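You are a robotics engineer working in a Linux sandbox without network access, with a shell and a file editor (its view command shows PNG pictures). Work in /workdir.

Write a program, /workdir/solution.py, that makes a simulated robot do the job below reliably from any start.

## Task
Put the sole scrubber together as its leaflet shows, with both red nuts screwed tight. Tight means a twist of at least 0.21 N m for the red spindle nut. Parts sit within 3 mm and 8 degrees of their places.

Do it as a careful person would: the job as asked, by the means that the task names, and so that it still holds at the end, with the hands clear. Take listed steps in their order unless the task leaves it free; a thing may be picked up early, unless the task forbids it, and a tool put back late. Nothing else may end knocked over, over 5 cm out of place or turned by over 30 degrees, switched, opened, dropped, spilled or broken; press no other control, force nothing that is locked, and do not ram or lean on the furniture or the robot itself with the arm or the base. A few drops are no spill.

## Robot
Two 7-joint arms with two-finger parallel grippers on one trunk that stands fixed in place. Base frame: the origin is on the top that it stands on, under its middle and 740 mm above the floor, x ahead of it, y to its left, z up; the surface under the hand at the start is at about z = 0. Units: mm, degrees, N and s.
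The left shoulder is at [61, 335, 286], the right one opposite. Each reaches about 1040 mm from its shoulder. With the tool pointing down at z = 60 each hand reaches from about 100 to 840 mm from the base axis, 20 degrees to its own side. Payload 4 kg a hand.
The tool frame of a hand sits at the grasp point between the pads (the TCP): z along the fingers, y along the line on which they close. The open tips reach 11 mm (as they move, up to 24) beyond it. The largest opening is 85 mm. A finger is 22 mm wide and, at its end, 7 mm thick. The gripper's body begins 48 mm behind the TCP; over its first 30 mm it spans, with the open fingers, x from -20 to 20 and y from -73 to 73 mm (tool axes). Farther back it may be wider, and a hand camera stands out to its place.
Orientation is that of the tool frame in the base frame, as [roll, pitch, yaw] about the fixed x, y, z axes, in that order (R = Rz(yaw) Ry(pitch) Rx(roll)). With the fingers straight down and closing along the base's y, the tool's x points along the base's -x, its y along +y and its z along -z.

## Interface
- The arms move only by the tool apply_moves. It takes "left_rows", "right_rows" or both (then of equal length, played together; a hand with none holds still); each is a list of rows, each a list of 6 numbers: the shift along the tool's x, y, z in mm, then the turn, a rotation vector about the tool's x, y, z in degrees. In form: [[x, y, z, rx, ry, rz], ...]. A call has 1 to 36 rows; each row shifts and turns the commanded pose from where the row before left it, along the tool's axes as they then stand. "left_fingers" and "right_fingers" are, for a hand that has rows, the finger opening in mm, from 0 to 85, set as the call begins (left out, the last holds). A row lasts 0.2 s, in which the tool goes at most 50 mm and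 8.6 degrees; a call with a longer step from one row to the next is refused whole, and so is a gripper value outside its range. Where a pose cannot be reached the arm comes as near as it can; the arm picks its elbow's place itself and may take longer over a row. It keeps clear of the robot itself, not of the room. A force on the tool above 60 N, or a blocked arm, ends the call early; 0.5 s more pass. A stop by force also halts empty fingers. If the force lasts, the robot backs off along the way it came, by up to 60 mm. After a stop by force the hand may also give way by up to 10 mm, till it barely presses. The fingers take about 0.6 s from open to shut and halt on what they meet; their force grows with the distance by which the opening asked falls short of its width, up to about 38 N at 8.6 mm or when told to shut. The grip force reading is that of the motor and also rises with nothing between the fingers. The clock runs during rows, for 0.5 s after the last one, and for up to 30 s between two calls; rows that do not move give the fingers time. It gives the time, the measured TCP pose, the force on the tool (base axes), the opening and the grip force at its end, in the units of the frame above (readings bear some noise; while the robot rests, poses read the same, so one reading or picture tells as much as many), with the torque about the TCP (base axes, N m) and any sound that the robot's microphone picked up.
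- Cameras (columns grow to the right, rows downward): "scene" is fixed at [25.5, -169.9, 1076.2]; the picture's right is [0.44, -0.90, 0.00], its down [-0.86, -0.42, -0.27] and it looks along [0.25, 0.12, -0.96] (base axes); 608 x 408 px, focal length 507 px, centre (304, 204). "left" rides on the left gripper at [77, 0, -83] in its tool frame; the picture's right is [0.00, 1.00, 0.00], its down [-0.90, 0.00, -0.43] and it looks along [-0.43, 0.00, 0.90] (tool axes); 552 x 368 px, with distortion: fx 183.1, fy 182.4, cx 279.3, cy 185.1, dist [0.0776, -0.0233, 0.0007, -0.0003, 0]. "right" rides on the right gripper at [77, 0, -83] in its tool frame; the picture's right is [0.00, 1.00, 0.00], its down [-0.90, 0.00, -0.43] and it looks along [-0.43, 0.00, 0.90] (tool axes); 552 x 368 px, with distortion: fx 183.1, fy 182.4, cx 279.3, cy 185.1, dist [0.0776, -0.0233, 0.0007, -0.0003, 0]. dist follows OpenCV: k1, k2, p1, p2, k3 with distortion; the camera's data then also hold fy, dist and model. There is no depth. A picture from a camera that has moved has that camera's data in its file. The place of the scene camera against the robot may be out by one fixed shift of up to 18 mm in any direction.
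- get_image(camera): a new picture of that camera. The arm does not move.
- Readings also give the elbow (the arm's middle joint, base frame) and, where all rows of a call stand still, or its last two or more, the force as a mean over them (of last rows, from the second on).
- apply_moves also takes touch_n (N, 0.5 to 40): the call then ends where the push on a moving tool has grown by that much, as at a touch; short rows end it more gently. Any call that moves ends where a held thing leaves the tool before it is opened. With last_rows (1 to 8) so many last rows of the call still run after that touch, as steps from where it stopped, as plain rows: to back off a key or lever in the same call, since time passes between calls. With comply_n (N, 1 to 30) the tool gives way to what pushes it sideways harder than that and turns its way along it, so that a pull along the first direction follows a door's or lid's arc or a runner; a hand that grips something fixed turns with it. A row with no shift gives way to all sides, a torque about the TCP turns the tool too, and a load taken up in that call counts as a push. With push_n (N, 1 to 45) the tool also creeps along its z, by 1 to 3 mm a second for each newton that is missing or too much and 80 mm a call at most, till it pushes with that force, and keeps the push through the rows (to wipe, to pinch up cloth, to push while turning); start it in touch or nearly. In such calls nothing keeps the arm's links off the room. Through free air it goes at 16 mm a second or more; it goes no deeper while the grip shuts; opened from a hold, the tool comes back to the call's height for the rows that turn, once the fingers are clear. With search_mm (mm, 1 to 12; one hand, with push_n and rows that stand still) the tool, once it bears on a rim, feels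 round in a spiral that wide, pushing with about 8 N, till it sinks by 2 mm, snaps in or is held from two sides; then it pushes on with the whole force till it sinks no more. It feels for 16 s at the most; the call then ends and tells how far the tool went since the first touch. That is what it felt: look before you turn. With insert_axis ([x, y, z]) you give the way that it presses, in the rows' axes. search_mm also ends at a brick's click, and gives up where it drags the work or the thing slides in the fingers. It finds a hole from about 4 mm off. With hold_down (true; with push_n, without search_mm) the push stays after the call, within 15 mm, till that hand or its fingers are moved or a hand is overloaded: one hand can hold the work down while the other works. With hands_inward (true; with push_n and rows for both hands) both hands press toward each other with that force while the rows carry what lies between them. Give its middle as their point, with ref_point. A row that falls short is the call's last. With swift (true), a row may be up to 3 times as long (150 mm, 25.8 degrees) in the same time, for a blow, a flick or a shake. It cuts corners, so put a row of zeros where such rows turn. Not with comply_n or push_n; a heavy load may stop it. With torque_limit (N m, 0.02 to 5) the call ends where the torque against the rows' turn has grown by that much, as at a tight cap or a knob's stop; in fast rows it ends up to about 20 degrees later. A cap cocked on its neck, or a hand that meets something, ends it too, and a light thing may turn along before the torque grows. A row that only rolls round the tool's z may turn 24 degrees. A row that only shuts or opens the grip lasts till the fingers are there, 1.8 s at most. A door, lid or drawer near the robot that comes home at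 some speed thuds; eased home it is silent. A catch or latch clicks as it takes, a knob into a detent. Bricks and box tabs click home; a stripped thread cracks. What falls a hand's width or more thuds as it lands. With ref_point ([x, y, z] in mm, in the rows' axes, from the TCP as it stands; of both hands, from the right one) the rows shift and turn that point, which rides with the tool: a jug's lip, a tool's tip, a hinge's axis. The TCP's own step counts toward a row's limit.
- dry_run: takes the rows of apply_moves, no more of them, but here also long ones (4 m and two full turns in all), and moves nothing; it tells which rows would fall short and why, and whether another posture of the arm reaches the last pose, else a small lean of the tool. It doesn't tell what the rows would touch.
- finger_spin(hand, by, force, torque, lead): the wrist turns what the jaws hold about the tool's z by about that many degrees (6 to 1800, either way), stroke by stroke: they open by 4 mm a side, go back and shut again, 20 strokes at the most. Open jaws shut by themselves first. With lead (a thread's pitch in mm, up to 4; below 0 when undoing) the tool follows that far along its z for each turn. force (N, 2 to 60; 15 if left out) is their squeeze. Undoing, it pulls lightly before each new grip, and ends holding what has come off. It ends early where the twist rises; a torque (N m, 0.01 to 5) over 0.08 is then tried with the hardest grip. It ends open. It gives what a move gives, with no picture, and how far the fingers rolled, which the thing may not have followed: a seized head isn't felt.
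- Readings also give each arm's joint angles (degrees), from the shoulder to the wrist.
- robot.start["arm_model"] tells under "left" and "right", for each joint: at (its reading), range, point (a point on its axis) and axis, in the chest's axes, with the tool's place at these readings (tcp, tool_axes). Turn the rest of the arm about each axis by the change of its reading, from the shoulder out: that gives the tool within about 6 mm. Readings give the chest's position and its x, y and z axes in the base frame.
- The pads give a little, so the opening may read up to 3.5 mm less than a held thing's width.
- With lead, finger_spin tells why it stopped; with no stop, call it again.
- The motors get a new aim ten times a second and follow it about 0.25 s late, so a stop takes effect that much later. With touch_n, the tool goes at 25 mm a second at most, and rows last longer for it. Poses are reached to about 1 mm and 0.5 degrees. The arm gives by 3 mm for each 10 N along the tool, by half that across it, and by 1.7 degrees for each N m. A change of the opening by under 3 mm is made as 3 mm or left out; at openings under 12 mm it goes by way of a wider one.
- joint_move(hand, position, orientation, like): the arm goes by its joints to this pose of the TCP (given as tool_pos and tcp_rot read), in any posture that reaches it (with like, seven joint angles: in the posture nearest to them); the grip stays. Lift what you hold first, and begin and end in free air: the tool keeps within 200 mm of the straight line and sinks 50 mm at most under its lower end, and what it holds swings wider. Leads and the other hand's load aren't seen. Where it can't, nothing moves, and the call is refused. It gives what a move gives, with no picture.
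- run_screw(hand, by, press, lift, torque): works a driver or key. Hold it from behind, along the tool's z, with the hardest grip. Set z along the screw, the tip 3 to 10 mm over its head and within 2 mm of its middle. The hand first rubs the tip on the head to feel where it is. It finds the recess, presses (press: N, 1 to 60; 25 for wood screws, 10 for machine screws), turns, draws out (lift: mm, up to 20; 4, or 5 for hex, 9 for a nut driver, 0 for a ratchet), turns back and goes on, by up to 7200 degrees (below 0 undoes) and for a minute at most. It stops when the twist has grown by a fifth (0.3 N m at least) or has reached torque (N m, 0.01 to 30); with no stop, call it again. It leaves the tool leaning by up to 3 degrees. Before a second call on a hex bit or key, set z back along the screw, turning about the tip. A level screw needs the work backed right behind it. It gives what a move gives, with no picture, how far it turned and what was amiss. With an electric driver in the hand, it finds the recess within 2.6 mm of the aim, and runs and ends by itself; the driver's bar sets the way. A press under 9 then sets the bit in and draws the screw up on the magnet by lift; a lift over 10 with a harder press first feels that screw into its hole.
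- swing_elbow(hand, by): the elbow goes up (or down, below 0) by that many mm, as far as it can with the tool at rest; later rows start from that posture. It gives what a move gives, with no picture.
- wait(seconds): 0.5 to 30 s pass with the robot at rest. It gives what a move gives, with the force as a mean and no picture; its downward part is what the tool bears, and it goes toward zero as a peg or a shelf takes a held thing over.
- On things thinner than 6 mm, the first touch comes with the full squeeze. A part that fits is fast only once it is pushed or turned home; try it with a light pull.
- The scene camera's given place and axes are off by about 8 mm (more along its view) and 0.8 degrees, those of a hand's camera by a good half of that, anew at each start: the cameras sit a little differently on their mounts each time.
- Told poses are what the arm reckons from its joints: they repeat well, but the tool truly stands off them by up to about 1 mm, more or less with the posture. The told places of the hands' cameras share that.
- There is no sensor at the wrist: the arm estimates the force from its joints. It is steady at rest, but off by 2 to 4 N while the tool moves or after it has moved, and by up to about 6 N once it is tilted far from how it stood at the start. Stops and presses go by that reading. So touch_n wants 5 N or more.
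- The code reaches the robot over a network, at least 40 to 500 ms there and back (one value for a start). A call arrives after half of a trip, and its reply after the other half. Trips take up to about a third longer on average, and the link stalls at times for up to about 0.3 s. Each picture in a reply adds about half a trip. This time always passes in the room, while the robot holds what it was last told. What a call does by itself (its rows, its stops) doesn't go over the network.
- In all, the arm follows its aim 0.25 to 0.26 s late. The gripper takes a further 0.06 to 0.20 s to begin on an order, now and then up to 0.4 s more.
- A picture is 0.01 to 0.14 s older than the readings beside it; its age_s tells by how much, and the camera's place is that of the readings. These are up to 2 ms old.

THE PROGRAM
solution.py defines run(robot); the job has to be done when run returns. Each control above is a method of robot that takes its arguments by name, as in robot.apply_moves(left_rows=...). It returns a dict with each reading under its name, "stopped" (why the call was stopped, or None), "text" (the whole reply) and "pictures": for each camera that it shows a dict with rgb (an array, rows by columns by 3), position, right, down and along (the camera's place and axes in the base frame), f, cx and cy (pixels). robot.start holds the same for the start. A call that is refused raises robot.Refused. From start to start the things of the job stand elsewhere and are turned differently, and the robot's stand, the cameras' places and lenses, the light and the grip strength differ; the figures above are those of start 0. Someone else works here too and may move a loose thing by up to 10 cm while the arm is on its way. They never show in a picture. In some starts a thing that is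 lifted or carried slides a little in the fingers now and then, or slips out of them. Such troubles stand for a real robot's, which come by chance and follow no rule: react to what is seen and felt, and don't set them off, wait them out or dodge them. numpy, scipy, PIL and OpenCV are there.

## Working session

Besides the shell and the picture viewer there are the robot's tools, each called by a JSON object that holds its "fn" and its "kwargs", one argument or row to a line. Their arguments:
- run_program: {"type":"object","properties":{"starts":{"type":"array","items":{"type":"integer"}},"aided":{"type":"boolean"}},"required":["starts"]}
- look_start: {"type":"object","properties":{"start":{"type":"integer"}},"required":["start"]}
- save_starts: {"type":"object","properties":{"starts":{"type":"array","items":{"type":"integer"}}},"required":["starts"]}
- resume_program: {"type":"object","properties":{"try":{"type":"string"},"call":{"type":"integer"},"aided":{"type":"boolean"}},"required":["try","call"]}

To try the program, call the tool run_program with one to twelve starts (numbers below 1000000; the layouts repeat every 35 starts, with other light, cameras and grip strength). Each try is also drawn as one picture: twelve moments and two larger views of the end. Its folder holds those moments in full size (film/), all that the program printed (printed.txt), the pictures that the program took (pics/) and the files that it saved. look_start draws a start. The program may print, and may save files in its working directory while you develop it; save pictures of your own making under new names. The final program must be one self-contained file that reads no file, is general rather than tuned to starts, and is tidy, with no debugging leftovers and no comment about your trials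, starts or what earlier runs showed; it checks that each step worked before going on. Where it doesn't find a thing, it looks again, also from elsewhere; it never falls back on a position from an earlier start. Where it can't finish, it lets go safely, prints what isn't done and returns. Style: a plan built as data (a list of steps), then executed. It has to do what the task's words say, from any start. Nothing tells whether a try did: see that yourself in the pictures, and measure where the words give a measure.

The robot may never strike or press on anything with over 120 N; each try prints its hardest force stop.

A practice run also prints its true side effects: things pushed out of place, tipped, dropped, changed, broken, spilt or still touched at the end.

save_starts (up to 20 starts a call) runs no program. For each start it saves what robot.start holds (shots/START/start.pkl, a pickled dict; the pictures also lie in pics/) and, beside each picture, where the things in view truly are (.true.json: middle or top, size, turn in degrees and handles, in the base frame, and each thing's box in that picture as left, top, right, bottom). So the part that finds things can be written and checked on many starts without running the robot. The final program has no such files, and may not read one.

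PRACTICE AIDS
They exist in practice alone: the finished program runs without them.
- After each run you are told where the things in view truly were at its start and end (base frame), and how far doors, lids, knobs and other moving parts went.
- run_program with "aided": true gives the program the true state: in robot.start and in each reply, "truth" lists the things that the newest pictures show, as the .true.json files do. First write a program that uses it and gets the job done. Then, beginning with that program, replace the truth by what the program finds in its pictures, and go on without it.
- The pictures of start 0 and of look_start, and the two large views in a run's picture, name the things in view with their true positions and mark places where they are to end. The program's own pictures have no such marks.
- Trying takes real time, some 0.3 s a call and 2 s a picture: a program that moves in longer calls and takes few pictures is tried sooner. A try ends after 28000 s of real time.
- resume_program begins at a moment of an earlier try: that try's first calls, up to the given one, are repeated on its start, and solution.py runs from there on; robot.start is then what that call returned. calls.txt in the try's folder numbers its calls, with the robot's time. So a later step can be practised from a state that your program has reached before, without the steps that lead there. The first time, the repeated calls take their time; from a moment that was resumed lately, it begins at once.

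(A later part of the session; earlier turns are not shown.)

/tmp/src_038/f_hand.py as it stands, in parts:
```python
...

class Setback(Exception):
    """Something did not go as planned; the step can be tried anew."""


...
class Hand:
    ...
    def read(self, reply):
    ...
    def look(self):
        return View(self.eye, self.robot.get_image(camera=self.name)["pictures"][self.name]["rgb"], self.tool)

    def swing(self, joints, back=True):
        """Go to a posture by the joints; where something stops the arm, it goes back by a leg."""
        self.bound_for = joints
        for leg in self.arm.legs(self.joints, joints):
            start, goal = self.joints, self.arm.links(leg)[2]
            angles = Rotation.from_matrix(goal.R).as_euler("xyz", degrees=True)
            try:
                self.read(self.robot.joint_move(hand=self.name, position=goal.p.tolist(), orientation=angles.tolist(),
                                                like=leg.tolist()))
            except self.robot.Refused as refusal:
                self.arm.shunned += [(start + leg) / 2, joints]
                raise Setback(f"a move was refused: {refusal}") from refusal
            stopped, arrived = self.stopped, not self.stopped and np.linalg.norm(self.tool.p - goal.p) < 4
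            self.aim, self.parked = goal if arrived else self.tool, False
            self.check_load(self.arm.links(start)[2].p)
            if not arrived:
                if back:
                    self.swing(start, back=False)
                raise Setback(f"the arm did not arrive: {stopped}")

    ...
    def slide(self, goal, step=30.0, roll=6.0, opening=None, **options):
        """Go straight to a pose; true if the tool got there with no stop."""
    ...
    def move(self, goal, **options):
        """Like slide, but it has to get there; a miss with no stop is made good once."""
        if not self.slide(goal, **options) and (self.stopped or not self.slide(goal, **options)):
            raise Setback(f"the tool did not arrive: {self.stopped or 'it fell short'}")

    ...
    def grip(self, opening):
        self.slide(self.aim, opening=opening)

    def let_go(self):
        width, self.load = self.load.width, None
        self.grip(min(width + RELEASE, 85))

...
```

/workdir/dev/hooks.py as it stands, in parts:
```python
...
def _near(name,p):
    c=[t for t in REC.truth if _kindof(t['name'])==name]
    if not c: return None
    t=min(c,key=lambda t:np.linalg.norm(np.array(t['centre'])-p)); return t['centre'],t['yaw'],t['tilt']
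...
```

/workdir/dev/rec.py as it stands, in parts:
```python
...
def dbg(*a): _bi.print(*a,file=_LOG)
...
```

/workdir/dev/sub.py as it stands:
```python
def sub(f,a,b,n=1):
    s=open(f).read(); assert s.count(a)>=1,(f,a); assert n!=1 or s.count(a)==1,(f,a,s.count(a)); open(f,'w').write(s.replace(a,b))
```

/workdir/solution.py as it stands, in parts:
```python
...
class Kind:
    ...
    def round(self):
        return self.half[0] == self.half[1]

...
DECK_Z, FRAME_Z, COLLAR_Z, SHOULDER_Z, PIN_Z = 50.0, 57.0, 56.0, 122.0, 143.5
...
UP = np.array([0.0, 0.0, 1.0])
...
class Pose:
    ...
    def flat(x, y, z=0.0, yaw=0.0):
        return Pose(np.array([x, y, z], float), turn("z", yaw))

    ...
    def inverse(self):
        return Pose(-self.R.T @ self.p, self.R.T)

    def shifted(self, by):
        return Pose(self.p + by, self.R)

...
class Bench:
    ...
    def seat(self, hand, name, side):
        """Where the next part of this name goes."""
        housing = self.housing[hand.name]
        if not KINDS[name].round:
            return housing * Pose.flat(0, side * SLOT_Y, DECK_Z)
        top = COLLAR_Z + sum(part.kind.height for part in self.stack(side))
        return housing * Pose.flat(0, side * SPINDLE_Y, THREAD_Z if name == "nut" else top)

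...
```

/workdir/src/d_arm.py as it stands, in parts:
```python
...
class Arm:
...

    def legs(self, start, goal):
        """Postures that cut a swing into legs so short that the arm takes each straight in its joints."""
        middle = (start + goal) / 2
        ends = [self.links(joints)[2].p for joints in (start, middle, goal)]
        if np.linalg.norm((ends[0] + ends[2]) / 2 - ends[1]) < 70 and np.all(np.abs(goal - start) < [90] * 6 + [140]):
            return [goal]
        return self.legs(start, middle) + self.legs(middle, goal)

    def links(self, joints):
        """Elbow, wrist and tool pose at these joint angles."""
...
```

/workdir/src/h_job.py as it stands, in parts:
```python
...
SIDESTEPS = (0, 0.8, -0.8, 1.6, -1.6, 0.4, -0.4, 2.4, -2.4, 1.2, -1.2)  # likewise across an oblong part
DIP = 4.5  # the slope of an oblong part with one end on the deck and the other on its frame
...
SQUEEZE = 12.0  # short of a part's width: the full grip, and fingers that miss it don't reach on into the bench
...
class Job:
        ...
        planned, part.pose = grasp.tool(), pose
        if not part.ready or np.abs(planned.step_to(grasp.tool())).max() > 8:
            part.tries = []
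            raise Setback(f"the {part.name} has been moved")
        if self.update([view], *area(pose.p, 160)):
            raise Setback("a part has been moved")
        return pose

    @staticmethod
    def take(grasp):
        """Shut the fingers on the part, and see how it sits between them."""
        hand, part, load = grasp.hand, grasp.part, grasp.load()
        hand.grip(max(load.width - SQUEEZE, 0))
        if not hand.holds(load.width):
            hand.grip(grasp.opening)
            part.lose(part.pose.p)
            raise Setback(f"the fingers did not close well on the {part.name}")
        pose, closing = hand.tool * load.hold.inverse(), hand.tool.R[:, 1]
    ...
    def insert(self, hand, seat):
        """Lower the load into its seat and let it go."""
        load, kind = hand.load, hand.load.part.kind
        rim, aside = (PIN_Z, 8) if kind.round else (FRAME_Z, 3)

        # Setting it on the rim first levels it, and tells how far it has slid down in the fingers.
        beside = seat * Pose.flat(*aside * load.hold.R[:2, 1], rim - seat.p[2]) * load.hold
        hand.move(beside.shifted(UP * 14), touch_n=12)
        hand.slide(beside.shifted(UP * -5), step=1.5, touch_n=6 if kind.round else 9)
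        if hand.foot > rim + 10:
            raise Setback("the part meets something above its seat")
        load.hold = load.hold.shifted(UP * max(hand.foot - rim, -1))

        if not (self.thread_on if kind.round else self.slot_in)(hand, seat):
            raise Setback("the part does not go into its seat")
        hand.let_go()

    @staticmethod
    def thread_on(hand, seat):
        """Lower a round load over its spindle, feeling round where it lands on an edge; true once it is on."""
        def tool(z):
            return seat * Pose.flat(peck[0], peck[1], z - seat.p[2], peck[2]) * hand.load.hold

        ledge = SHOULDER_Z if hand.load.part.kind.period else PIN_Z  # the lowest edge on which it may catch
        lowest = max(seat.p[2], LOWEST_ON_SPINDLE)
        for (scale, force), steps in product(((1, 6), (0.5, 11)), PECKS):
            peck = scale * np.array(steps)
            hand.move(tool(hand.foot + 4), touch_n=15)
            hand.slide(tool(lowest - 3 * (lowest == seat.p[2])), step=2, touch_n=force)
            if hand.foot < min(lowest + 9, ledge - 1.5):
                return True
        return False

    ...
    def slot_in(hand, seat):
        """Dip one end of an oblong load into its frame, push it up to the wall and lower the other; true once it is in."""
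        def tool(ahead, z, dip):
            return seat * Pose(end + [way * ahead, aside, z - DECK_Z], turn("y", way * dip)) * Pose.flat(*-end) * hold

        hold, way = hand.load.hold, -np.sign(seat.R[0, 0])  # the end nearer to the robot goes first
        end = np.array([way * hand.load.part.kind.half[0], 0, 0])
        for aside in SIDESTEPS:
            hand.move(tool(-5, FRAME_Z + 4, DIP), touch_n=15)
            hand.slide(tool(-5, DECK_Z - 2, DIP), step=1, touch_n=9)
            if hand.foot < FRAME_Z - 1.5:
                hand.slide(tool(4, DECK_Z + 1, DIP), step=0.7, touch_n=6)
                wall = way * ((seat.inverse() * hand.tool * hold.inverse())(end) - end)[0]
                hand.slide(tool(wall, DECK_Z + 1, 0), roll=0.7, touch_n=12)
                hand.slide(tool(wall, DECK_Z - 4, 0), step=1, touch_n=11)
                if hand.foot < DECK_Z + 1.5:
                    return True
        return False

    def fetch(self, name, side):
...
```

View /workdir/viz/a.png

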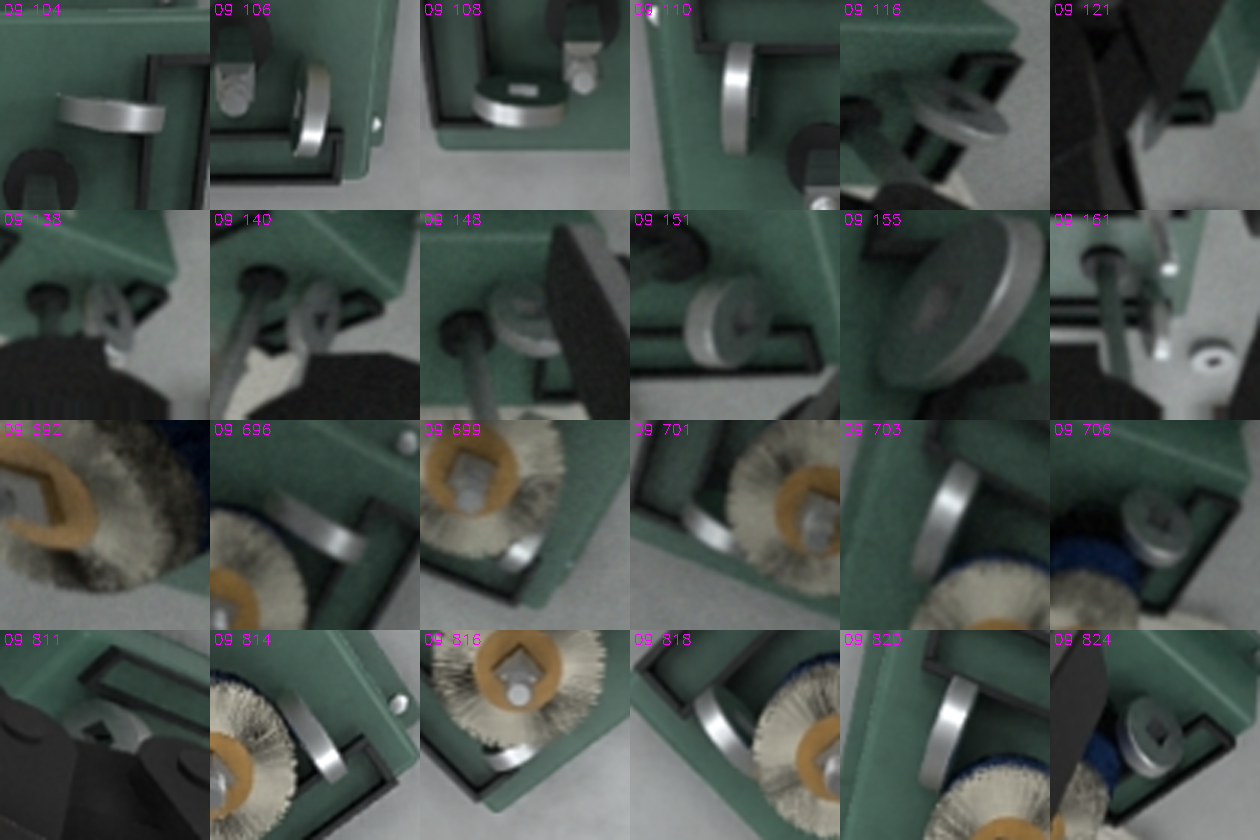

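```bash
cd /workdir; cp -r src /tmp/src_041; cat > /tmp/e1.py <<'EOF'
exec(open('/workdir/dev/sub.py').read())
sub('src/h_job.py','''        """Lower the load into its seat and let it go."""
        load, kind = hand.load, hand.load.part.kind
        rim, aside = (PIN_Z, 8) if kind.round else (FRAME_Z, 3)

        # Setting it on the rim first levels it, and tells how far it has slid down in the fingers.
        beside = seat * Pose.flat(*aside * load.hold.R[:2, 1], rim - seat.p[2]) * load.hold
        hand.move(beside.shifted(UP * 14), touch_n=12)
        hand.slide(beside.shifted(UP * -5), step=1.5, touch_n=6 if kind.round else 9)
        if hand.foot > rim + 10:
            raise Setback("the part meets something above its seat")
        load.hold = load.hold.shifted(UP * max(hand.foot - rim, -1))

        if not (self.thread_on if kind.round else self.slot_in)(hand, seat):
            raise Setback("the part does not go into its seat")
        hand.let_go()

    @staticmethod
    def thread_on(hand, seat):
''','''        """Lower the load into its seat and let it go."""
        if not (self.thread_on if hand.load.part.kind.round else self.slot_in)(hand, seat):
            raise Setback("the part does not go into its seat")
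        hand.let_go()

    @staticmethod
    def rest_on_rim(hand, seat):
        """Set the load on the rim beside its way in: that levels it, and tells how far it has slid in the fingers."""
        load = hand.load
        rim, aside, force, creep = (PIN_Z, 8, 6, 1) if load.part.kind.round else (FRAME_Z, 4, 8, 3)
        beside = seat * Pose.flat(*aside * load.hold.R[:2, 1], rim - seat.p[2]) * load.hold
        hand.move(beside.shifted(UP * 14), touch_n=12)
        hand.slide(beside.shifted(UP * -5), step=1.5, touch_n=force)
        if hand.foot > rim + 10:
            raise Setback("the part meets something above its seat")
        load.hold = load.hold.shifted(UP * max(hand.foot - rim, -creep))

    def thread_on(self, hand, seat):
''')
sub('src/h_job.py','''        ledge = SHOULDER_Z if''','''        self.rest_on_rim(hand, seat)
        ledge = SHOULDER_Z if''')
sub('src/h_job.py','''    @staticmethod
    def slot_in(hand, seat):''','''    def slot_in(self, hand, seat):''')
sub('src/h_job.py','''* Pose.flat(*-end) * hold

        hold, way = hand.load.hold, -np.sign(seat.R[0, 0])  # the end nearer to the robot goes first
        end = np.array([way * hand.load.part.kind.half[0], 0, 0])
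        for aside in SIDESTEPS:
            hand.move(tool(-5, FRAME_Z + 4, DIP), touch_n=15)
            hand.slide(tool(-5, DECK_Z - 2, DIP), step=1, touch_n=9)
''','''* Pose.flat(*-end) * load.hold

        load, way = hand.load, -np.sign(seat.R[0, 0])  # the end nearer to the robot goes first
        end = np.array([way * load.part.kind.half[0], 0, 0])
        for aside in SIDESTEPS:
            self.rest_on_rim(hand, seat)
            hand.move(tool(-5, FRAME_Z + 4, DIP), touch_n=15)
            hand.slide(tool(-5, DECK_Z - 2, DIP), step=1, touch_n=7)
''')
sub('src/h_job.py','''hand.tool * hold.inverse())(end)''','''hand.tool * load.hold.inverse())(end)''')
sub('src/h_job.py','''                if hand.foot < DECK_Z + 1.5:
                    return True
''','''                if hand.foot < DECK_Z + 1.5:
                    return True
            hand.move(hand.aim.shifted(UP * 8), touch_n=15)
''')
sub('src/d_arm.py','''    def legs(self, start, goal):
        """Postures that cut a swing into legs so short that the arm takes each straight in its joints."""
        middle = (start + goal) / 2
        ends = [self.links(joints)[2].p for joints in (start, middle, goal)]
        if np.linalg.norm((ends[0] + ends[2]) / 2 - ends[1]) < 70 and np.all(np.abs(goal - start) < [90] * 6 + [140]):
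            return [goal]
        return self.legs(start, middle) + self.legs(middle, goal)
''','''    def legs(self, start, goal, longest):
        """Postures that cut a swing into legs so short that the arm takes each straight in its joints."""
        middle = (start + goal) / 2
        first, half, last = (self.links(joints)[2].p for joints in (start, middle, goal))
        if (np.linalg.norm((first + last) / 2 - half) < 70 and np.linalg.norm(last - first) < longest
                and np.all(np.abs(goal - start) < [90] * 6 + [140])):
            return [goal]
        return self.legs(start, middle, longest) + self.legs(middle, goal, longest)
''')
sub('src/f_hand.py','''        for leg in self.arm.legs(self.joints, joints):''','''        for leg in self.arm.legs(self.joints, joints, CARRY if self.load else np.inf):''')
sub('src/f_hand.py','''class Setback(Exception):''','''CARRY = 70.0  # the longest leg of a swing with a load, which keeps it slow


class Setback(Exception):''')
EOF
python /tmp/e1.py
cat > dev/x_slot.py <<'EOF'

# ---- experiment: repeated insertions with errors put in
PLAN=[('mount','brush',0),('mount','guard',-1),('mount','guard',1)]
_ins=Job.insert
def _insert(self,hand,seat):
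    rng=np.random.default_rng(int(abs(hand.tool.p).sum()*1000)); name=hand.load.part.name
    for k in range(3 if name=='brush' else 6):
        err=rng.uniform(-1,1,3)*[2.2,1.5,0.8]; n0=REC.n; load=hand.load; hold=load.hold
        _ins(self,hand,seat*Pose.flat(err[0],err[1],0,err[2]))
        hand.slide(hand.aim); hand.look()
        dbg('TRIAL',name,err.round(1),'calls',REC.n-n0,'foot %.1f'%REC.foot,_near(name,seat.p),f'#{n0}')
        hand.slide(seat*hold); hand.grip(max(load.width-SQUEEZE,0)); load.hold=seat.inverse()*hand.tool; hand.load=load
        hand.slide(hand.aim.shifted(UP*25),step=3,touch_n=15)
    return _ins(self,hand,seat)
Job.insert=_insert
EOF
cat src/[a-h]_*.py dev/hooks.py dev/rec.py dev/x_slot.py > solution.py; python -c "import solution"; rm -f log.txt
```

```text
(no output)
```

{"fn": "run_program", "kwargs": {
  "starts": [75,117,71],
  "aided": true
}}

```text
start 75: the program ran to its end; ended at 840 s after 456 calls; force stops 0; side effects: none; picture: runs/042_start75/film.png
truly, at the start (base frame, mm): black brush ring middle [182.0, 241.0, 9.0], turned -170.0 degrees; blue brush ring middle [484.0, 227.0, 9.0], turned -71.0 degrees; white brush ring middle [596.0, 267.0, 9.0], turned 70.0 degrees; flange middle [297.0, 103.0, 5.0], turned -16.0 degrees; flange middle [203.0, 149.0, 5.0], turned 117.0 degrees; splash guard middle [356.0, 211.0, 31.0], turned 108.0 degrees; black brush ring middle [424.0, -215.0, 9.0], turned 10.0 degrees; blue brush ring middle [508.0, -404.0, 9.0], turned 42.0 degrees; white brush ring middle [335.0, -290.0, 9.0], turned 76.0 degrees; flange middle [226.0, -175.0, 5.0], turned -141.0 degrees; flange middle [438.0, -310.0, 5.0], turned -155.0 degrees; splash guard middle [146.0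, -182.0, 31.0], turned 180.0 degrees; flat sole brush middle [245.0, -46.0, 16.0], turned -95.0 degrees; red spindle nut middle [281.0, 271.0, 7.0], turned -44.0 degrees; red spindle nut middle [406.0, -417.0, 7.0], turned 176.0 degrees; worn stud middle [360.0, 420.0, 133.0], turned -90.0 degrees
truly, at the end (base frame, mm): black brush ring middle [182.0, 241.0, 9.0], turned -170.0 degrees; blue brush ring middle [484.0, 227.0, 9.0], turned -71.0 degrees; white brush ring middle [596.0, 267.0, 9.0], turned 70.0 degrees; flange middle [297.0, 103.0, 5.0], turned -16.0 degrees; flange middle [203.0, 149.0, 5.0], turned 117.0 degrees; splash guard middle [429.0, -156.0, 81.0], turned 90.0 degrees; black brush ring middle [424.0, -215.0, 9.0], turned 10.0 degrees; blue brush ring middle [508.0, -404.0, 9.0], turned 42.0 degrees; white brush ring middle [335.0, -290.0, 9.0], turned 76.0 degrees; flange middle [226.0, -175.0, 5.0], turned -141.0 degrees; flange middle [438.0, -310.0, 5.0], turned -155.0 degrees; splash guard middle [428.0, 115.0, 81.0], turned -89.0 degrees; flat sole brush middle [428.0, -20.0, 66.0], turned -90.0 degrees; red spindle nut middle [281.0, 271.0, 7.0], turned -44.0 degrees; red spindle nut middle [406.0, -417.0, 7.0], turned 176.0 degrees
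The sole scrubber is put together and both nuts are tight.

start 117: the program ran to its end; ended at 1084 s after 542 calls; force stops 0; side effects: none; picture: runs/042_start117/film.png
truly, at the start (base frame, mm): black brush ring middle [226.0, 199.0, 9.0], turned -111.0 degrees; blue brush ring middle [440.0, 254.0, 9.0], turned 66.0 degrees; white brush ring middle [550.0, 274.0, 9.0], turned -60.0 degrees; flange middle [198.0, 285.0, 5.0], turned -174.0 degrees; flange middle [296.0, 102.0, 5.0], turned -160.0 degrees; splash guard middle [366.0, 263.0, 31.0], turned -9.0 degrees; black brush ring middle [322.0, -376.0, 9.0], turned 72.0 degrees; blue brush ring middle [512.0, -415.0, 9.0], turned -48.0 degrees; white brush ring middle [156.0, -115.0, 9.0], turned 15.0 degrees; flange middle [285.0, -7.0, 5.0], turned -92.0 degrees; flange middle [155.0, -29.0, 5.0], turned 119.0 degrees; splash guard middle [274.0, -263.0, 31.0], turned -163.0 degrees; flat sole brush middle [406.0, -261.0, 16.0], turned -120.0 degrees; red spindle nut middle [391.0, 164.0, 7.0], turned 140.0 degrees; red spindle nut middle [546.0, -295.0, 7.0], turned -133.0 degrees; worn stud middle [412.0, 420.0, 133.0], turned -90.0 degrees
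truly, at the end (base frame, mm): black brush ring middle [226.0, 199.0, 9.0], turned -111.0 degrees; blue brush ring middle [440.0, 254.0, 9.0], turned 66.0 degrees; white brush ring middle [550.0, 274.0, 9.0], turned -60.0 degrees; flange middle [198.0, 285.0, 5.0], turned -174.0 degrees; flange middle [296.0, 102.0, 5.0], turned -160.0 degrees; splash guard middle [428.0, -155.0, 81.0], turned -90.0 degrees; black brush ring middle [322.0, -376.0, 9.0], turned 72.0 degrees; blue brush ring middle [512.0, -415.0, 9.0], turned -48.0 degrees; white brush ring middle [156.0, -115.0, 9.0], turned 15.0 degrees; flange middle [285.0, -7.0, 5.0], turned -92.0 degrees; flange middle [155.0, -29.0, 5.0], turned 119.0 degrees; splash guard middle [427.0, 115.0, 81.0], turned -90.0 degrees; flat sole brush middle [428.0, -21.0, 66.0], turned -90.0 degrees; red spindle nut middle [391.0, 164.0, 7.0], turned 140.0 degrees; red spindle nut middle [546.0, -295.0, 7.0], turned -133.0 degrees
The sole scrubber is put together and both nuts are tight.

start 71: the program ran to its end; ended at 2356 s after 1054 calls; force stops 0; side effects: none; picture: runs/042_start71/film.png
truly, at the start (base frame, mm): black brush ring middle [411.0, 341.0, 9.0], turned -156.0 degrees; blue brush ring middle [520.0, 284.0, 9.0], turned -128.0 degrees; white brush ring middle [274.0, 167.0, 9.0], turned 42.0 degrees; flange middle [273.0, -83.0, 5.0], turned -71.0 degrees; flange middle [176.0, 213.0, 5.0], turned 143.0 degrees; splash guard middle [394.0, 219.0, 31.0], turned -46.0 degrees; black brush ring middle [597.0, -358.0, 9.0], turned -10.0 degrees; blue brush ring middle [357.0, -282.0, 9.0], turned -172.0 degrees; white brush ring middle [402.0, -403.0, 9.0], turned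 93.0 degrees; flange middle [174.0, -130.0, 5.0], turned -111.0 degrees; flange middle [215.0, -14.0, 5.0], turned 107.0 degrees; splash guard middle [204.0, -239.0, 31.0], turned -101.0 degrees; flat sole brush middle [455.0, -278.0, 16.0], turned 152.0 degrees; red spindle nut middle [322.0, 247.0, 7.0], turned 178.0 degrees; red spindle nut middle [312.0, -358.0, 7.0], turned 71.0 degrees; scrubber leaflet middle [627.0, -25.0, 133.0], turned -89.0 degrees
truly, at the end (base frame, mm): black brush ring middle [411.0, 341.0, 9.0], turned -156.0 degrees; blue brush ring middle [520.0, 284.0, 9.0], turned -128.0 degrees; white brush ring middle [274.0, 167.0, 9.0], turned 42.0 degrees; flange middle [270.0, -84.0, 5.0], turned -69.0 degrees; flange middle [176.0, 213.0, 5.0], turned 143.0 degrees; splash guard middle [428.0, -155.0, 81.0], turned -90.0 degrees; black brush ring middle [597.0, -358.0, 9.0], turned -10.0 degrees; blue brush ring middle [357.0, -282.0, 9.0], turned -172.0 degrees; white brush ring middle [402.0, -403.0, 9.0], turned 93.0 degrees; flange middle [174.0, -130.0, 5.0], turned -111.0 degrees; flange middle [215.0, -14.0, 5.0], turned 107.0 degrees; splash guard middle [427.0, 114.0, 81.0], turned -90.0 degrees; flat sole brush middle [428.0, -20.0, 66.0], turned 90.0 degrees; red spindle nut middle [322.0, 247.0, 7.0], turned 178.0 degrees; red spindle nut middle [312.0, -358.0, 7.0], turned 71.0 degrees
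The sole scrubber is put together and both nuts are tight.
```

```bash
cd /workdir; for s in 75 117 71; do echo == $s; grep -E "TRIAL|SETBACK|DRAG|found" runs/042_start$s/log.txt | cut -c1-170; done
```

```text
== 75
TRIAL brush [-1.7  1.2  0.6] calls 30 foot 49.2 ([428.0, -20.0, 66.0], -89.0, 0) #80
TRIAL brush [ 1.  -1.  -0.7] calls 10 foot 50.0 ([428.0, -19.0, 66.0], -90.0, 0) #113
TRIAL brush [-1.5 -0.3 -0.3] calls 15 foot 49.8 ([427.0, -21.0, 66.0], -90.0, 0) #126
TRIAL guard [-1.7 -0.6  0.5] calls 15 foot 49.6 ([429.0, -155.0, 81.0], 90.0, 0) #176
TRIAL guard [ 0.5  1.4 -0.2] calls 20 foot 49.8 ([427.0, -155.0, 81.0], 90.0, 0) #194
TRIAL guard [ 1.3 -0.9  0.2] calls 25 foot 49.8 ([429.0, -156.0, 81.0], 90.0, 0) #217
TRIAL guard [-2.2  1.4  0. ] calls 10 foot 50.1 ([427.0, -155.0, 81.0], 90.0, 0) #245
TRIAL guard [ 1.7 -0.3 -0.7] calls 10 foot 49.8 ([428.0, -155.0, 81.0], 89.0, 0) #258
TRIAL guard [ 2.1 -1.   0.5] calls 15 foot 49.8 ([428.0, -155.0, 81.0], 90.0, 0) #271
TRIAL guard [ 0.7  0.2 -0. ] calls 10 foot 50.0 ([427.0, 114.0, 81.0], -90.0, 0) #326
TRIAL guard [ 1.4 -1.3 -0.5] calls 10 foot 49.9 ([428.0, 115.0, 81.0], -90.0, 0) #339
TRIAL guard [-0.6 -1.  -0.7] calls 10 foot 50.0 ([427.0, 115.0, 81.0], -91.0, 0) #352
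TRIAL guard [ 0.5  0.1 -0.7] calls 10 foot 49.7 ([427.0, 114.0, 81.0], -90.0, 0) #365
TRIAL guard [ 0.5  1.1 -0. ] calls 30 foot 49.8 ([428.0, 115.0, 81.0], -90.0, 0) #378
TRIAL guard [-0.1  1.3  0.7] calls 30 foot 49.9 ([427.0, 115.0, 81.0], -89.0, 0) #411
== 117
TRIAL brush [ 1.1 -1.3  0.2] calls 10 foot 49.9 ([428.0, -20.0, 66.0], -90.0, 0) #80
TRIAL brush [-0.9 -1.1 -0.8] calls 15 foot 50.1 ([427.0, -21.0, 66.0], -91.0, 0) #93
TRIAL brush [ 0.   1.3 -0.1] calls 30 foot 49.8 ([428.0, -21.0, 66.0], -90.0, 0) #111
!! #178 t=367.5 SETBACK in insert: the part meets something above its seat
#225  found (array([240.11,   0.08,  31.  ]), array([0., 0., 1.]), array([-0.01, -1.  ,  0.  ])) truth ([240.0, 1.0, 31.0], 0.0, 0)
TRIAL guard [-0.5  0.8 -0.1] calls 10 foot 50.0 ([427.0, -156.0, 81.0], -90.0, 0) #243
TRIAL guard [1.9 0.9 0.5] calls 30 foot 50.0 ([428.0, -155.0, 81.0], -90.0, 0) #256
TRIAL guard [-0.5 -1.1 -0.5] calls 15 foot 49.7 ([428.0, -155.0, 81.0], -91.0, 0) #289
TRIAL guard [-0.5 -1.3  0.5] calls 10 foot 49.9 ([427.0, -155.0, 81.0], -90.0, 0) #307
TRIAL guard [-0.4  1.1  0.6] calls 30 foot 49.9 ([427.0, -155.0, 81.0], -89.0, 0) #320
TRIAL guard [ 2.2 -0.9  0.6] calls 10 foot 49.9 ([428.0, -155.0, 81.0], -89.0, 0) #353
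TRIAL guard [ 1.7  0.7 -0.2] calls 10 foot 49.6 ([427.0, 114.0, 81.0], -90.0, 0) #412
TRIAL guard [ 1.1 -0.9 -0.7] calls 25 foot 50.0 ([428.0, 115.0, 81.0], -91.0, 0) #425
TRIAL guard [2.  1.5 0.1] calls 20 foot 49.8 ([427.0, 115.0, 81.0], -90.0, 0) #453
TRIAL guard [ 1.1 -0.8  0.2] calls 15 foot 49.8 ([427.0, 115.0, 81.0], -90.0, 0) #476
TRIAL guard [1.4 0.3 0.5] calls 10 foot 49.8 ([427.0, 115.0, 81.0], -90.0, 0) #494
TRIAL guard [0.1 1.3 0.1] calls 20 foot 49.7 ([427.0, 114.0, 81.0], -90.0, 0) #507
== 71
TRIAL brush [-2.  -0.7 -0.5] calls 10 foot 49.7 ([427.0, -21.0, 66.0], 90.0, 0) #85
TRIAL brush [-1.   1.2 -0.5] calls 20 foot 50.1 ([427.0, -20.0, 66.0], 89.0, 0) #98
TRIAL brush [2.1 1.1 0.3] calls 20 foot 50.1 ([427.0, -19.0, 66.0], 90.0, 0) #121
TRIAL guard [-0.7  0.6 -0.4] calls 10 foot 49.8 ([428.0, -155.0, 81.0], -90.0, 0) #189
TRIAL guard [ 1.7 -0.9 -0.5] calls 10 foot 50.2 ([427.0, -155.0, 81.0], -91.0, 0) #202
TRIAL guard [-0.9  0.6 -0.6] calls 30 foot 49.7 ([427.0, -155.0, 81.0], -91.0, 0) #215
TRIAL guard [ 2.2 -0.4  0.6] calls 10 foot 49.9 ([427.0, -155.0, 81.0], -90.0, 0) #248
TRIAL guard [ 1.  -1.1 -0.1] calls 10 foot 50.0 ([427.0, -155.0, 81.0], -90.0, 0) #261
TRIAL guard [1.5 1.1 0. ] calls 30 foot 50.0 ([428.0, -155.0, 81.0], -90.0, 0) #274
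!! #341 t=662.9 SETBACK in insert: the part meets something above its seat
!! #347 t=673.6 SETBACK in travel: the guard has slipped out of the fingers
#377  found (array([ 291.73, -109.03,    6.79]), array([-0.  ,  0.99, -0.14]), array([-0.31,  0.95, -0.  ])) truth ([291.0, -109.0, 11.0], 143.0, 89)
!! #391 t=818.0 SETBACK in take: the fingers did not close well on the guard
#426  found (array([ 295.19, -108.74,    6.79]), array([ 0.  ,  0.99, -0.14]), array([ 0.18, -0.98,  0.  ])) truth ([294.0, -109.0, 11.0], 170.0, 88)
#473  found (array([161.75, -46.  ,  45.  ]), array([-1.,  0.,  0.]), array([ 0., -0., -1.])) truth ([162.0, -47.0, 45.0], -169.0, 90)
#528  found (array([ 188.99, -201.92,    6.79]), array([-0.  ,  0.99, -0.14]), array([ 0.86,  0.51, -0.  ])) truth ([189.0, -202.0, 7.0], -60.0, 99)
#581  found (array([ 135.74, -191.06,    6.79]), array([-0.  ,  0.99, -0.14]), array([-0.62, -0.79, -0.  ])) truth ([135.0, -191.0, 7.0], 142.0, 99)
#636  found (array([158.97, 113.61,  45.  ]), array([-1.,  0.,  0.]), array([ 0., -0., -1.])) truth ([160.0, 114.0, 45.0], 2.0, 90)
#678  found (array([158.89, -80.23,  31.  ]), array([0., 0., 1.]), array([1., 0., 0.])) truth ([159.0, -80.0, 31.0], -90.0, 0)
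TRIAL guard [ 1.4 -0.7 -0.4] calls 15 foot 49.8 ([429.0, 114.0, 81.0], -90.0, 0) #700
TRIAL guard [-1.7  1.2  0.3] calls 20 foot 49.9 ([428.0, 115.0, 81.0], -90.0, 0) #718
TRIAL guard [-1.8 -0.8 -0.2] calls 10 foot 50.0 ([427.0, 115.0, 81.0], -91.0, 0) #741
TRIAL guard [-1.3  0.6  0.5] calls 10 foot 49.9 ([427.0, 115.0, 81.0], -90.0, 0) #754
TRIAL guard [-0.9 -1.5  0.6] calls 25 foot 50.2 ([427.0, 115.0, 81.0], -90.0, 0) #767
!! #850 t=1934.2 SETBACK in insert: the part does not go into its seat
#896  found (array([159.94, -77.06,  31.  ]), array([0., 0., 1.]), array([-0.03, -1.  ,  0.  ])) truth ([159.0, -76.0, 36.0], 179.0, 7)
TRIAL guard [-0.6 -0.4  0.2] calls 10 foot 49.9 ([427.0, 114.0, 81.0], -90.0, 0) #919
TRIAL guard [-1.3 -0.2 -0.3] calls 15 foot 49.9 ([428.0, 115.0, 81.0], -90.0, 0) #932
TRIAL guard [1.8 1.2 0. ] calls 10 foot 50.1 ([427.0, 115.0, 81.0], -90.0, 0) #950
TRIAL guard [0.8 0.5 0.3] calls 10 foot 49.9 ([428.0, 115.0, 81.0], -90.0, 0) #963
TRIAL guard [-0.1  1.5  0.1] calls 10 foot 50.0 ([428.0, 115.0, 81.0], -90.0, 0) #976
TRIAL guard [-0.2 -1.5 -0.3] calls 45 foot 50.2 ([427.0, 115.0, 81.0], -90.0, 0) #989
```

```bash
cd /workdir; python dev/calls.py 042_start117 160 180 guard | cut -c1-220; echo; python dev/calls.py 042_start71 322 349 guard| cut -c1-220
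```

```text
160 t=331.5 apply l 3 {'touch_n': 12, 'left_fingers': 20.0} p [365.9 263.2 139.4] r [-180.   -0.  -98.] w 20.0 g 0.1 F [ 0.3 -0.1  0.4]   [([366.0, 263.0, 31.0], -9.0, 0)]
161 t=333.2 apply l 1 {'touch_n': 12, 'left_fingers': 20.0} p [365.6 263.4 114.6] r [180.  -0. -98.] w 20.0 g 0.0 F [0.5 0.1 0.9]   [([366.0, 263.0, 31.0], -9.0, 0)]
162 image left [([366.0, 263.0, 31.0], -9.0, 0)]
163 t=336.8 apply l 11 {'touch_n': 8} p [365.4 263.3  65.1] r [180.  -0. -98.] w 20.0 g 0.1 F [0.2 0.3 0.5]   [([366.0, 263.0, 31.0], -9.0, 0)]
164 t=338.5 apply l 1 {'left_fingers': 0.0} p [365.4 263.3  65.2] r [180.  -0. -98.] w 4.1 g 26.9 F [0.2 0.4 0.5]   [([365.0, 263.0, 31.0], -9.0, 0)]
165 t=339.6 apply l 1 {'touch_n': 20} p [364.9 263.1  76.9] r [180.  -0. -98.] w 4.1 g 27.6 F [-0.1  1.2 -0.8]   [([365.0, 263.0, 43.0], -9.0, 0)]
166 t=341.3 apply l 1 {'touch_n': 20} p [365.2 262.9 101.7] r [180.  -0. -98.] w 4.1 g 26.5 F [-0.4  0.6 -1.1]   [([365.0, 263.0, 68.0], -9.0, 0)]
167 t=346.4 apply l 4 {'touch_n': 20} p [365.1 263.2 215.7] r [180.  -0. -98.] w 4.1 g 27.0 F [ 0.   1.6 -0.2]   [([365.0, 263.0, 182.0], -9.0, 0)]
168 t=348.2 joint l   p [401.6 224.9 226.8] r [180.  -1. -86.] w 4.1 g 27.3 F [ 0.9  1.1 -1.3] q [ 15.  12.  -2. 109.  -0.  59.  70.]  [([401.0, 225.0, 187.0], 4.0, 0)]
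169 t=350.0 joint l   p [430.  178.6 235.4] r [180.  -0. -74.] w 4.1 g 27.3 F [ 0.2  0.2 -1. ] q [ 21.  17.  -1. 101.  -0.  63.  52.]  [([430.0, 179.0, 196.0], 16.0, 0)]
170 t=351.7 joint l   p [451.4 127.7 242.4] r [180.  -0. -62.] w 4.1 g 26.8 F [ 0.9  0.9 -0.4] q [27. 21.  0. 92. -0. 66. 35.]  [([451.0, 127.0, 203.0], 28.0, 0)]
171 t=353.4 joint l   p [464.8  73.3 247. ] r [180.  -0. -49.] w 4.1 g 27.6 F [ 0.8  0.4 -1.3] q [32. 26.  0. 84. -0. 70. 17.]  [([464.0, 73.0, 207.0], 40.0, 0)]
172 t=355.1 joint l   p [470.1  15.7 248.8] r [180.   0. -37.] w 4.1 g 26.7 F [ 0.2 -0.2 -0.7] q [37. 31. -1. 76.  0. 74. -0.]  [([469.0, 16.0, 209.0], 53.0, 0)]
173 t=356.9 joint l   p [465.4 -42.5 249.9] r [180.   0. -25.] w 4.1 g 27.6 F [ 1.3 -0.1 -0.5] q [ 42.  35.  -1.  67.   0.  77. -18.]  [([464.0, -43.0, 210.0], 65.0, 0)]
174 t=358.6 joint l   p [450.6 -99.1 248.7] r [180.  -0. -12.] w 4.1 g 26.7 F [-0.2  0.6 -1.8] q [ 48.  40.  -0.  59.   0.  81. -35.]  [([450.0, -99.0, 203.0], 78.0, 0)]
175 t=360.3 joint l   p [ 427.4 -155.6  245.1] r [-180.    0.   -0.] w 4.1 g 27.4 F [ 0.4 -0.4 -0.4] q [ 53.  45.   0.  51.  -0.  84. -52.]  [([427.0, -156.0, 199.0], 90.0, 0)]
176 dry_run every row is in reach
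177 t=365.5 apply l 4 {'touch_n': 12} p [ 429.2 -160.   135.9] r [-180.    0.   -0.] w 4.1 g 27.0 F [-0.1 -0.7 -0.5]   [([428.0, -161.0, 90.0], 90.0, 0)]
178 t=367.5 apply l 13 {'touch_n': 8} p [ 429.4 -160.3  134.2] r [-180.    0.   -0.] w 4.1 g 27.7 F [-0.1  0.3  0.5]  stopped in row 7 (left hand): the force on the tool changed by as much [([428.0, -161.0, 88.0], 90.0, 
179 t=372.6 apply l 4 {'touch_n': 20} p [ 427.8 -155.4  245.3] r [180.   0.  -0.] w 4.1 g 27.5 F [ 0.   1.3 -1.1]   [([427.0, -156.0, 199.0], 90.0, 0)]
180 t=374.6 joint l   p [ 383.7 -129.7  244.9] r [-180.   -0.  -22.] w 4.1 g 27.0 F [ 0.1  0.1 -1.3] q [ 54.  37.  -0.  65.   0.  78. -33.]  [([383.0, -130.0, 199.0], 68.0, 0)]

322 image left [([204.0, -239.0, 31.0], -101.0, 0)]
323 t=632.0 apply l 3 {'touch_n': 12, 'left_fingers': 20.0} p [ 204.5 -238.1  139.5] r [-180.    0.  -12.] w 20.4 g 0.1 F [-0.5  0.1  1.4]   [([204.0, -239.0, 31.0], -101.0, 0)]
324 t=633.6 apply l 1 {'touch_n': 12, 'left_fingers': 20.0} p [ 204.9 -238.2  114.3] r [-180.    0.  -12.] w 20.4 g 0.1 F [-1.1  0.4  1.8]   [([204.0, -239.0, 31.0], -101.0, 0)]
325 image left [([204.0, -239.0, 31.0], -101.0, 0)]
326 t=637.4 apply l 11 {'touch_n': 8} p [ 204.9 -238.4   64.9] r [180.   0. -12.] w 20.4 g 0.0 F [-2.2  0.1  0.7]   [([204.0, -239.0, 31.0], -101.0, 0)]
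327 t=638.7 apply l 1 {'left_fingers': 0.0} p [ 204.9 -238.3   64.6] r [180.   0. -12.] w 4.1 g 37.2 F [-2.2  0.1  0.7]   [([204.0, -238.0, 31.0], -102.0, 0)]
328 t=640.0 apply l 1 {'touch_n': 20} p [ 205.1 -238.7   77.6] r [180.   0. -12.] w 4.1 g 20.9 F [ 0.  -1.1  1. ]   [([205.0, -238.0, 31.0], -102.0, 0)]
329 t=641.6 apply l 1 {'touch_n': 20} p [ 204.6 -238.2  102.1] r [180.   0. -12.] w 4.1 g 37.2 F [-0.4 -1.2 -0.5]   [([204.0, -238.0, 56.0], -102.0, 0)]
330 t=646.8 apply l 4 {'touch_n': 20} p [ 204.4 -237.9  215. ] r [180.   0. -12.] w 4.1 g 37.8 F [-2.4  1.5 -2. ]   [([204.0, -238.0, 168.0], -102.0, 0)]
331 t=648.1 joint l   p [ 255.4 -204.7  221.9] r [-180.   -0.  -11.] w 4.1 g 36.7 F [-1.9  0.8 -1.7] q [ 70.  39.   0.  66.   0.  75. -59.]  [([255.0, -204.0, 175.0], -101.0, 0)]
332 t=649.3 joint l   p [ 299.7 -166.4  227.7] r [180.   0.  -9.] w 4.1 g 37.0 F [-0.4 -1.2  1.7] q [ 64.  36.   0.  70.  -0.  74. -55.]  [([299.0, -166.0, 181.0], -99.0, 0)]
333 t=650.4 joint l   p [ 337.5 -123.7  232.6] r [180.   0.  -8.] w 4.1 g 37.0 F [-1.3 -1.8 -1.5] q [ 59.  33.   1.  74.  -0.  72. -50.]  [([337.0, -124.0, 186.0], -98.0, 0)]
334 t=651.5 joint l   p [369.6 -78.3 236.5] r [180.  -0.  -6.] w 4.1 g 36.9 F [-2.5 -1.8 -1.4] q [ 54.  31.   2.  78.  -1.  71. -46.]  [([369.0, -78.0, 190.0], -96.0, 0)]
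335 t=652.6 joint l   p [394.1 -31.1 239.2] r [180.   0.  -4.] w 4.1 g 36.5 F [-2.2 -1.6 -2.2] q [ 47.  28.  -0.  82.   0.  70. -43.]  [([393.0, -31.0, 193.0], -94.0, 0)]
336 t=653.7 joint l   p [412.   16.9 242.5] r [180.   0.  -3.] w 4.1 g 36.8 F [-1.2 -1.6 -1.4] q [ 42.  25.   0.  86.  -0.  69. -38.]  [([411.0, 17.0, 196.0], -93.0, 0)]
337 t=654.9 joint l   p [423.5  67.2 244.4] r [180.   0.  -2.] w 4.1 g 37.1 F [-0.5 -1.2 -1.4] q [ 37.  22.   1.  91.  -1.  67. -33.]  [([423.0, 67.0, 198.0], -92.0, 0)]
338 t=656.0 joint l   p [429.1 115.  245.1] r [-180.    0.   -0.] w 4.1 g 37.0 F [-1.2 -0.2 -1.4] q [ 30.  20.   0.  94.  -0.  66. -30.]  [([429.0, 115.0, 198.0], -90.0, 0)]
339 dry_run every row is in reach
340 t=661.1 apply l 4 {'touch_n': 12} p [429.3 111.6 135.6] r [-180.    0.   -0.] w 4.1 g 37.1 F [-1.8 -0.3 -0.5]   [([429.0, 112.0, 89.0], -90.0, 0)]
341 t=662.9 apply l 13 {'touch_n': 8} p [429.6 111.8 134.8] r [-180.    0.   -0.] w 4.1 g 36.5 F [-0.8 -0.4  0.5]  stopped in row 5 (left hand): the force on the tool changed by as much [([429.0, 112.0, 88.0], -90.0, 0)]
342 t=667.9 apply l 4 {'touch_n': 20} p [429.4 114.5 244.7] r [-180.    0.   -0.] w 4.1 g 36.5 F [-1.1 -0.8 -1.7]   [([429.0, 115.0, 198.0], -90.0, 0)]
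343 t=669.1 joint l   p [424.7  66.1 244.1] r [-180.    0.  -11.] w 4.1 g 36.9 F [-0.2 -0.7 -1.4] q [ 36.  22.  -0.  90.   0.  68. -24.]  [([424.0, 67.0, 197.0], -101.0, 0)]
344 t=670.2 joint l   p [412.5  15.8 242. ] r [-180.    0.  -23.] w 4.1 g 37.3 F [-1.3  0.9 -0.5] q [ 41.  25.  -1.  86.   0.  69. -19.]  [([412.0, 17.0, 195.0], -113.0, 0)]
345 t=671.4 joint l   p [393.  -33.8 240.3] r [180.   0. -34.] w 4.1 g 36.8 F [-0.9  0.7 -0.2] q [ 47.  28.  -1.  82.   0.  70. -14.]  [([393.0, -33.0, 194.0], -124.0, 0)]
346 t=672.5 joint l   p [367.1 -81.2 236.3] r [-180.   -0.  -45.] w 0.0 g 30.5 F [-1.   2.1  0. ] q [54. 31.  0. 78.  0. 71. -8.]  [([363.0, -76.0, 84.0], -134.0, 14)]
347 t=673.6 apply l 1 {'left_fingers': 15.0} p [367.1 -81.  236.2] r [-180.   -0.  -45.] w 14.9 g 0.1 F [-1.   2.1 -0.1]   [([428.0, -155.0, 81.0], -90.0, 0)]
348 t=675.1 apply l 1 {'left_fingers': 85.0} p [367.1 -81.  236.1] r [-180.   -0.  -45.] w 85.2 g 0.1 F [-1.  2.  0.]   [([428.0, -155.0, 81.0], -90.0, 0)]
349 t=680.0 joint l   p [427.5  14.2 217.8] r [-180.    0. -112.] w 85.2 g 0.1 F [-2.5 -1.  -0.3] q [39. 28. -3. 86.  2. 65. 70.]  [([428.0, -155.0, 81.0], -90.0, 0)]
```

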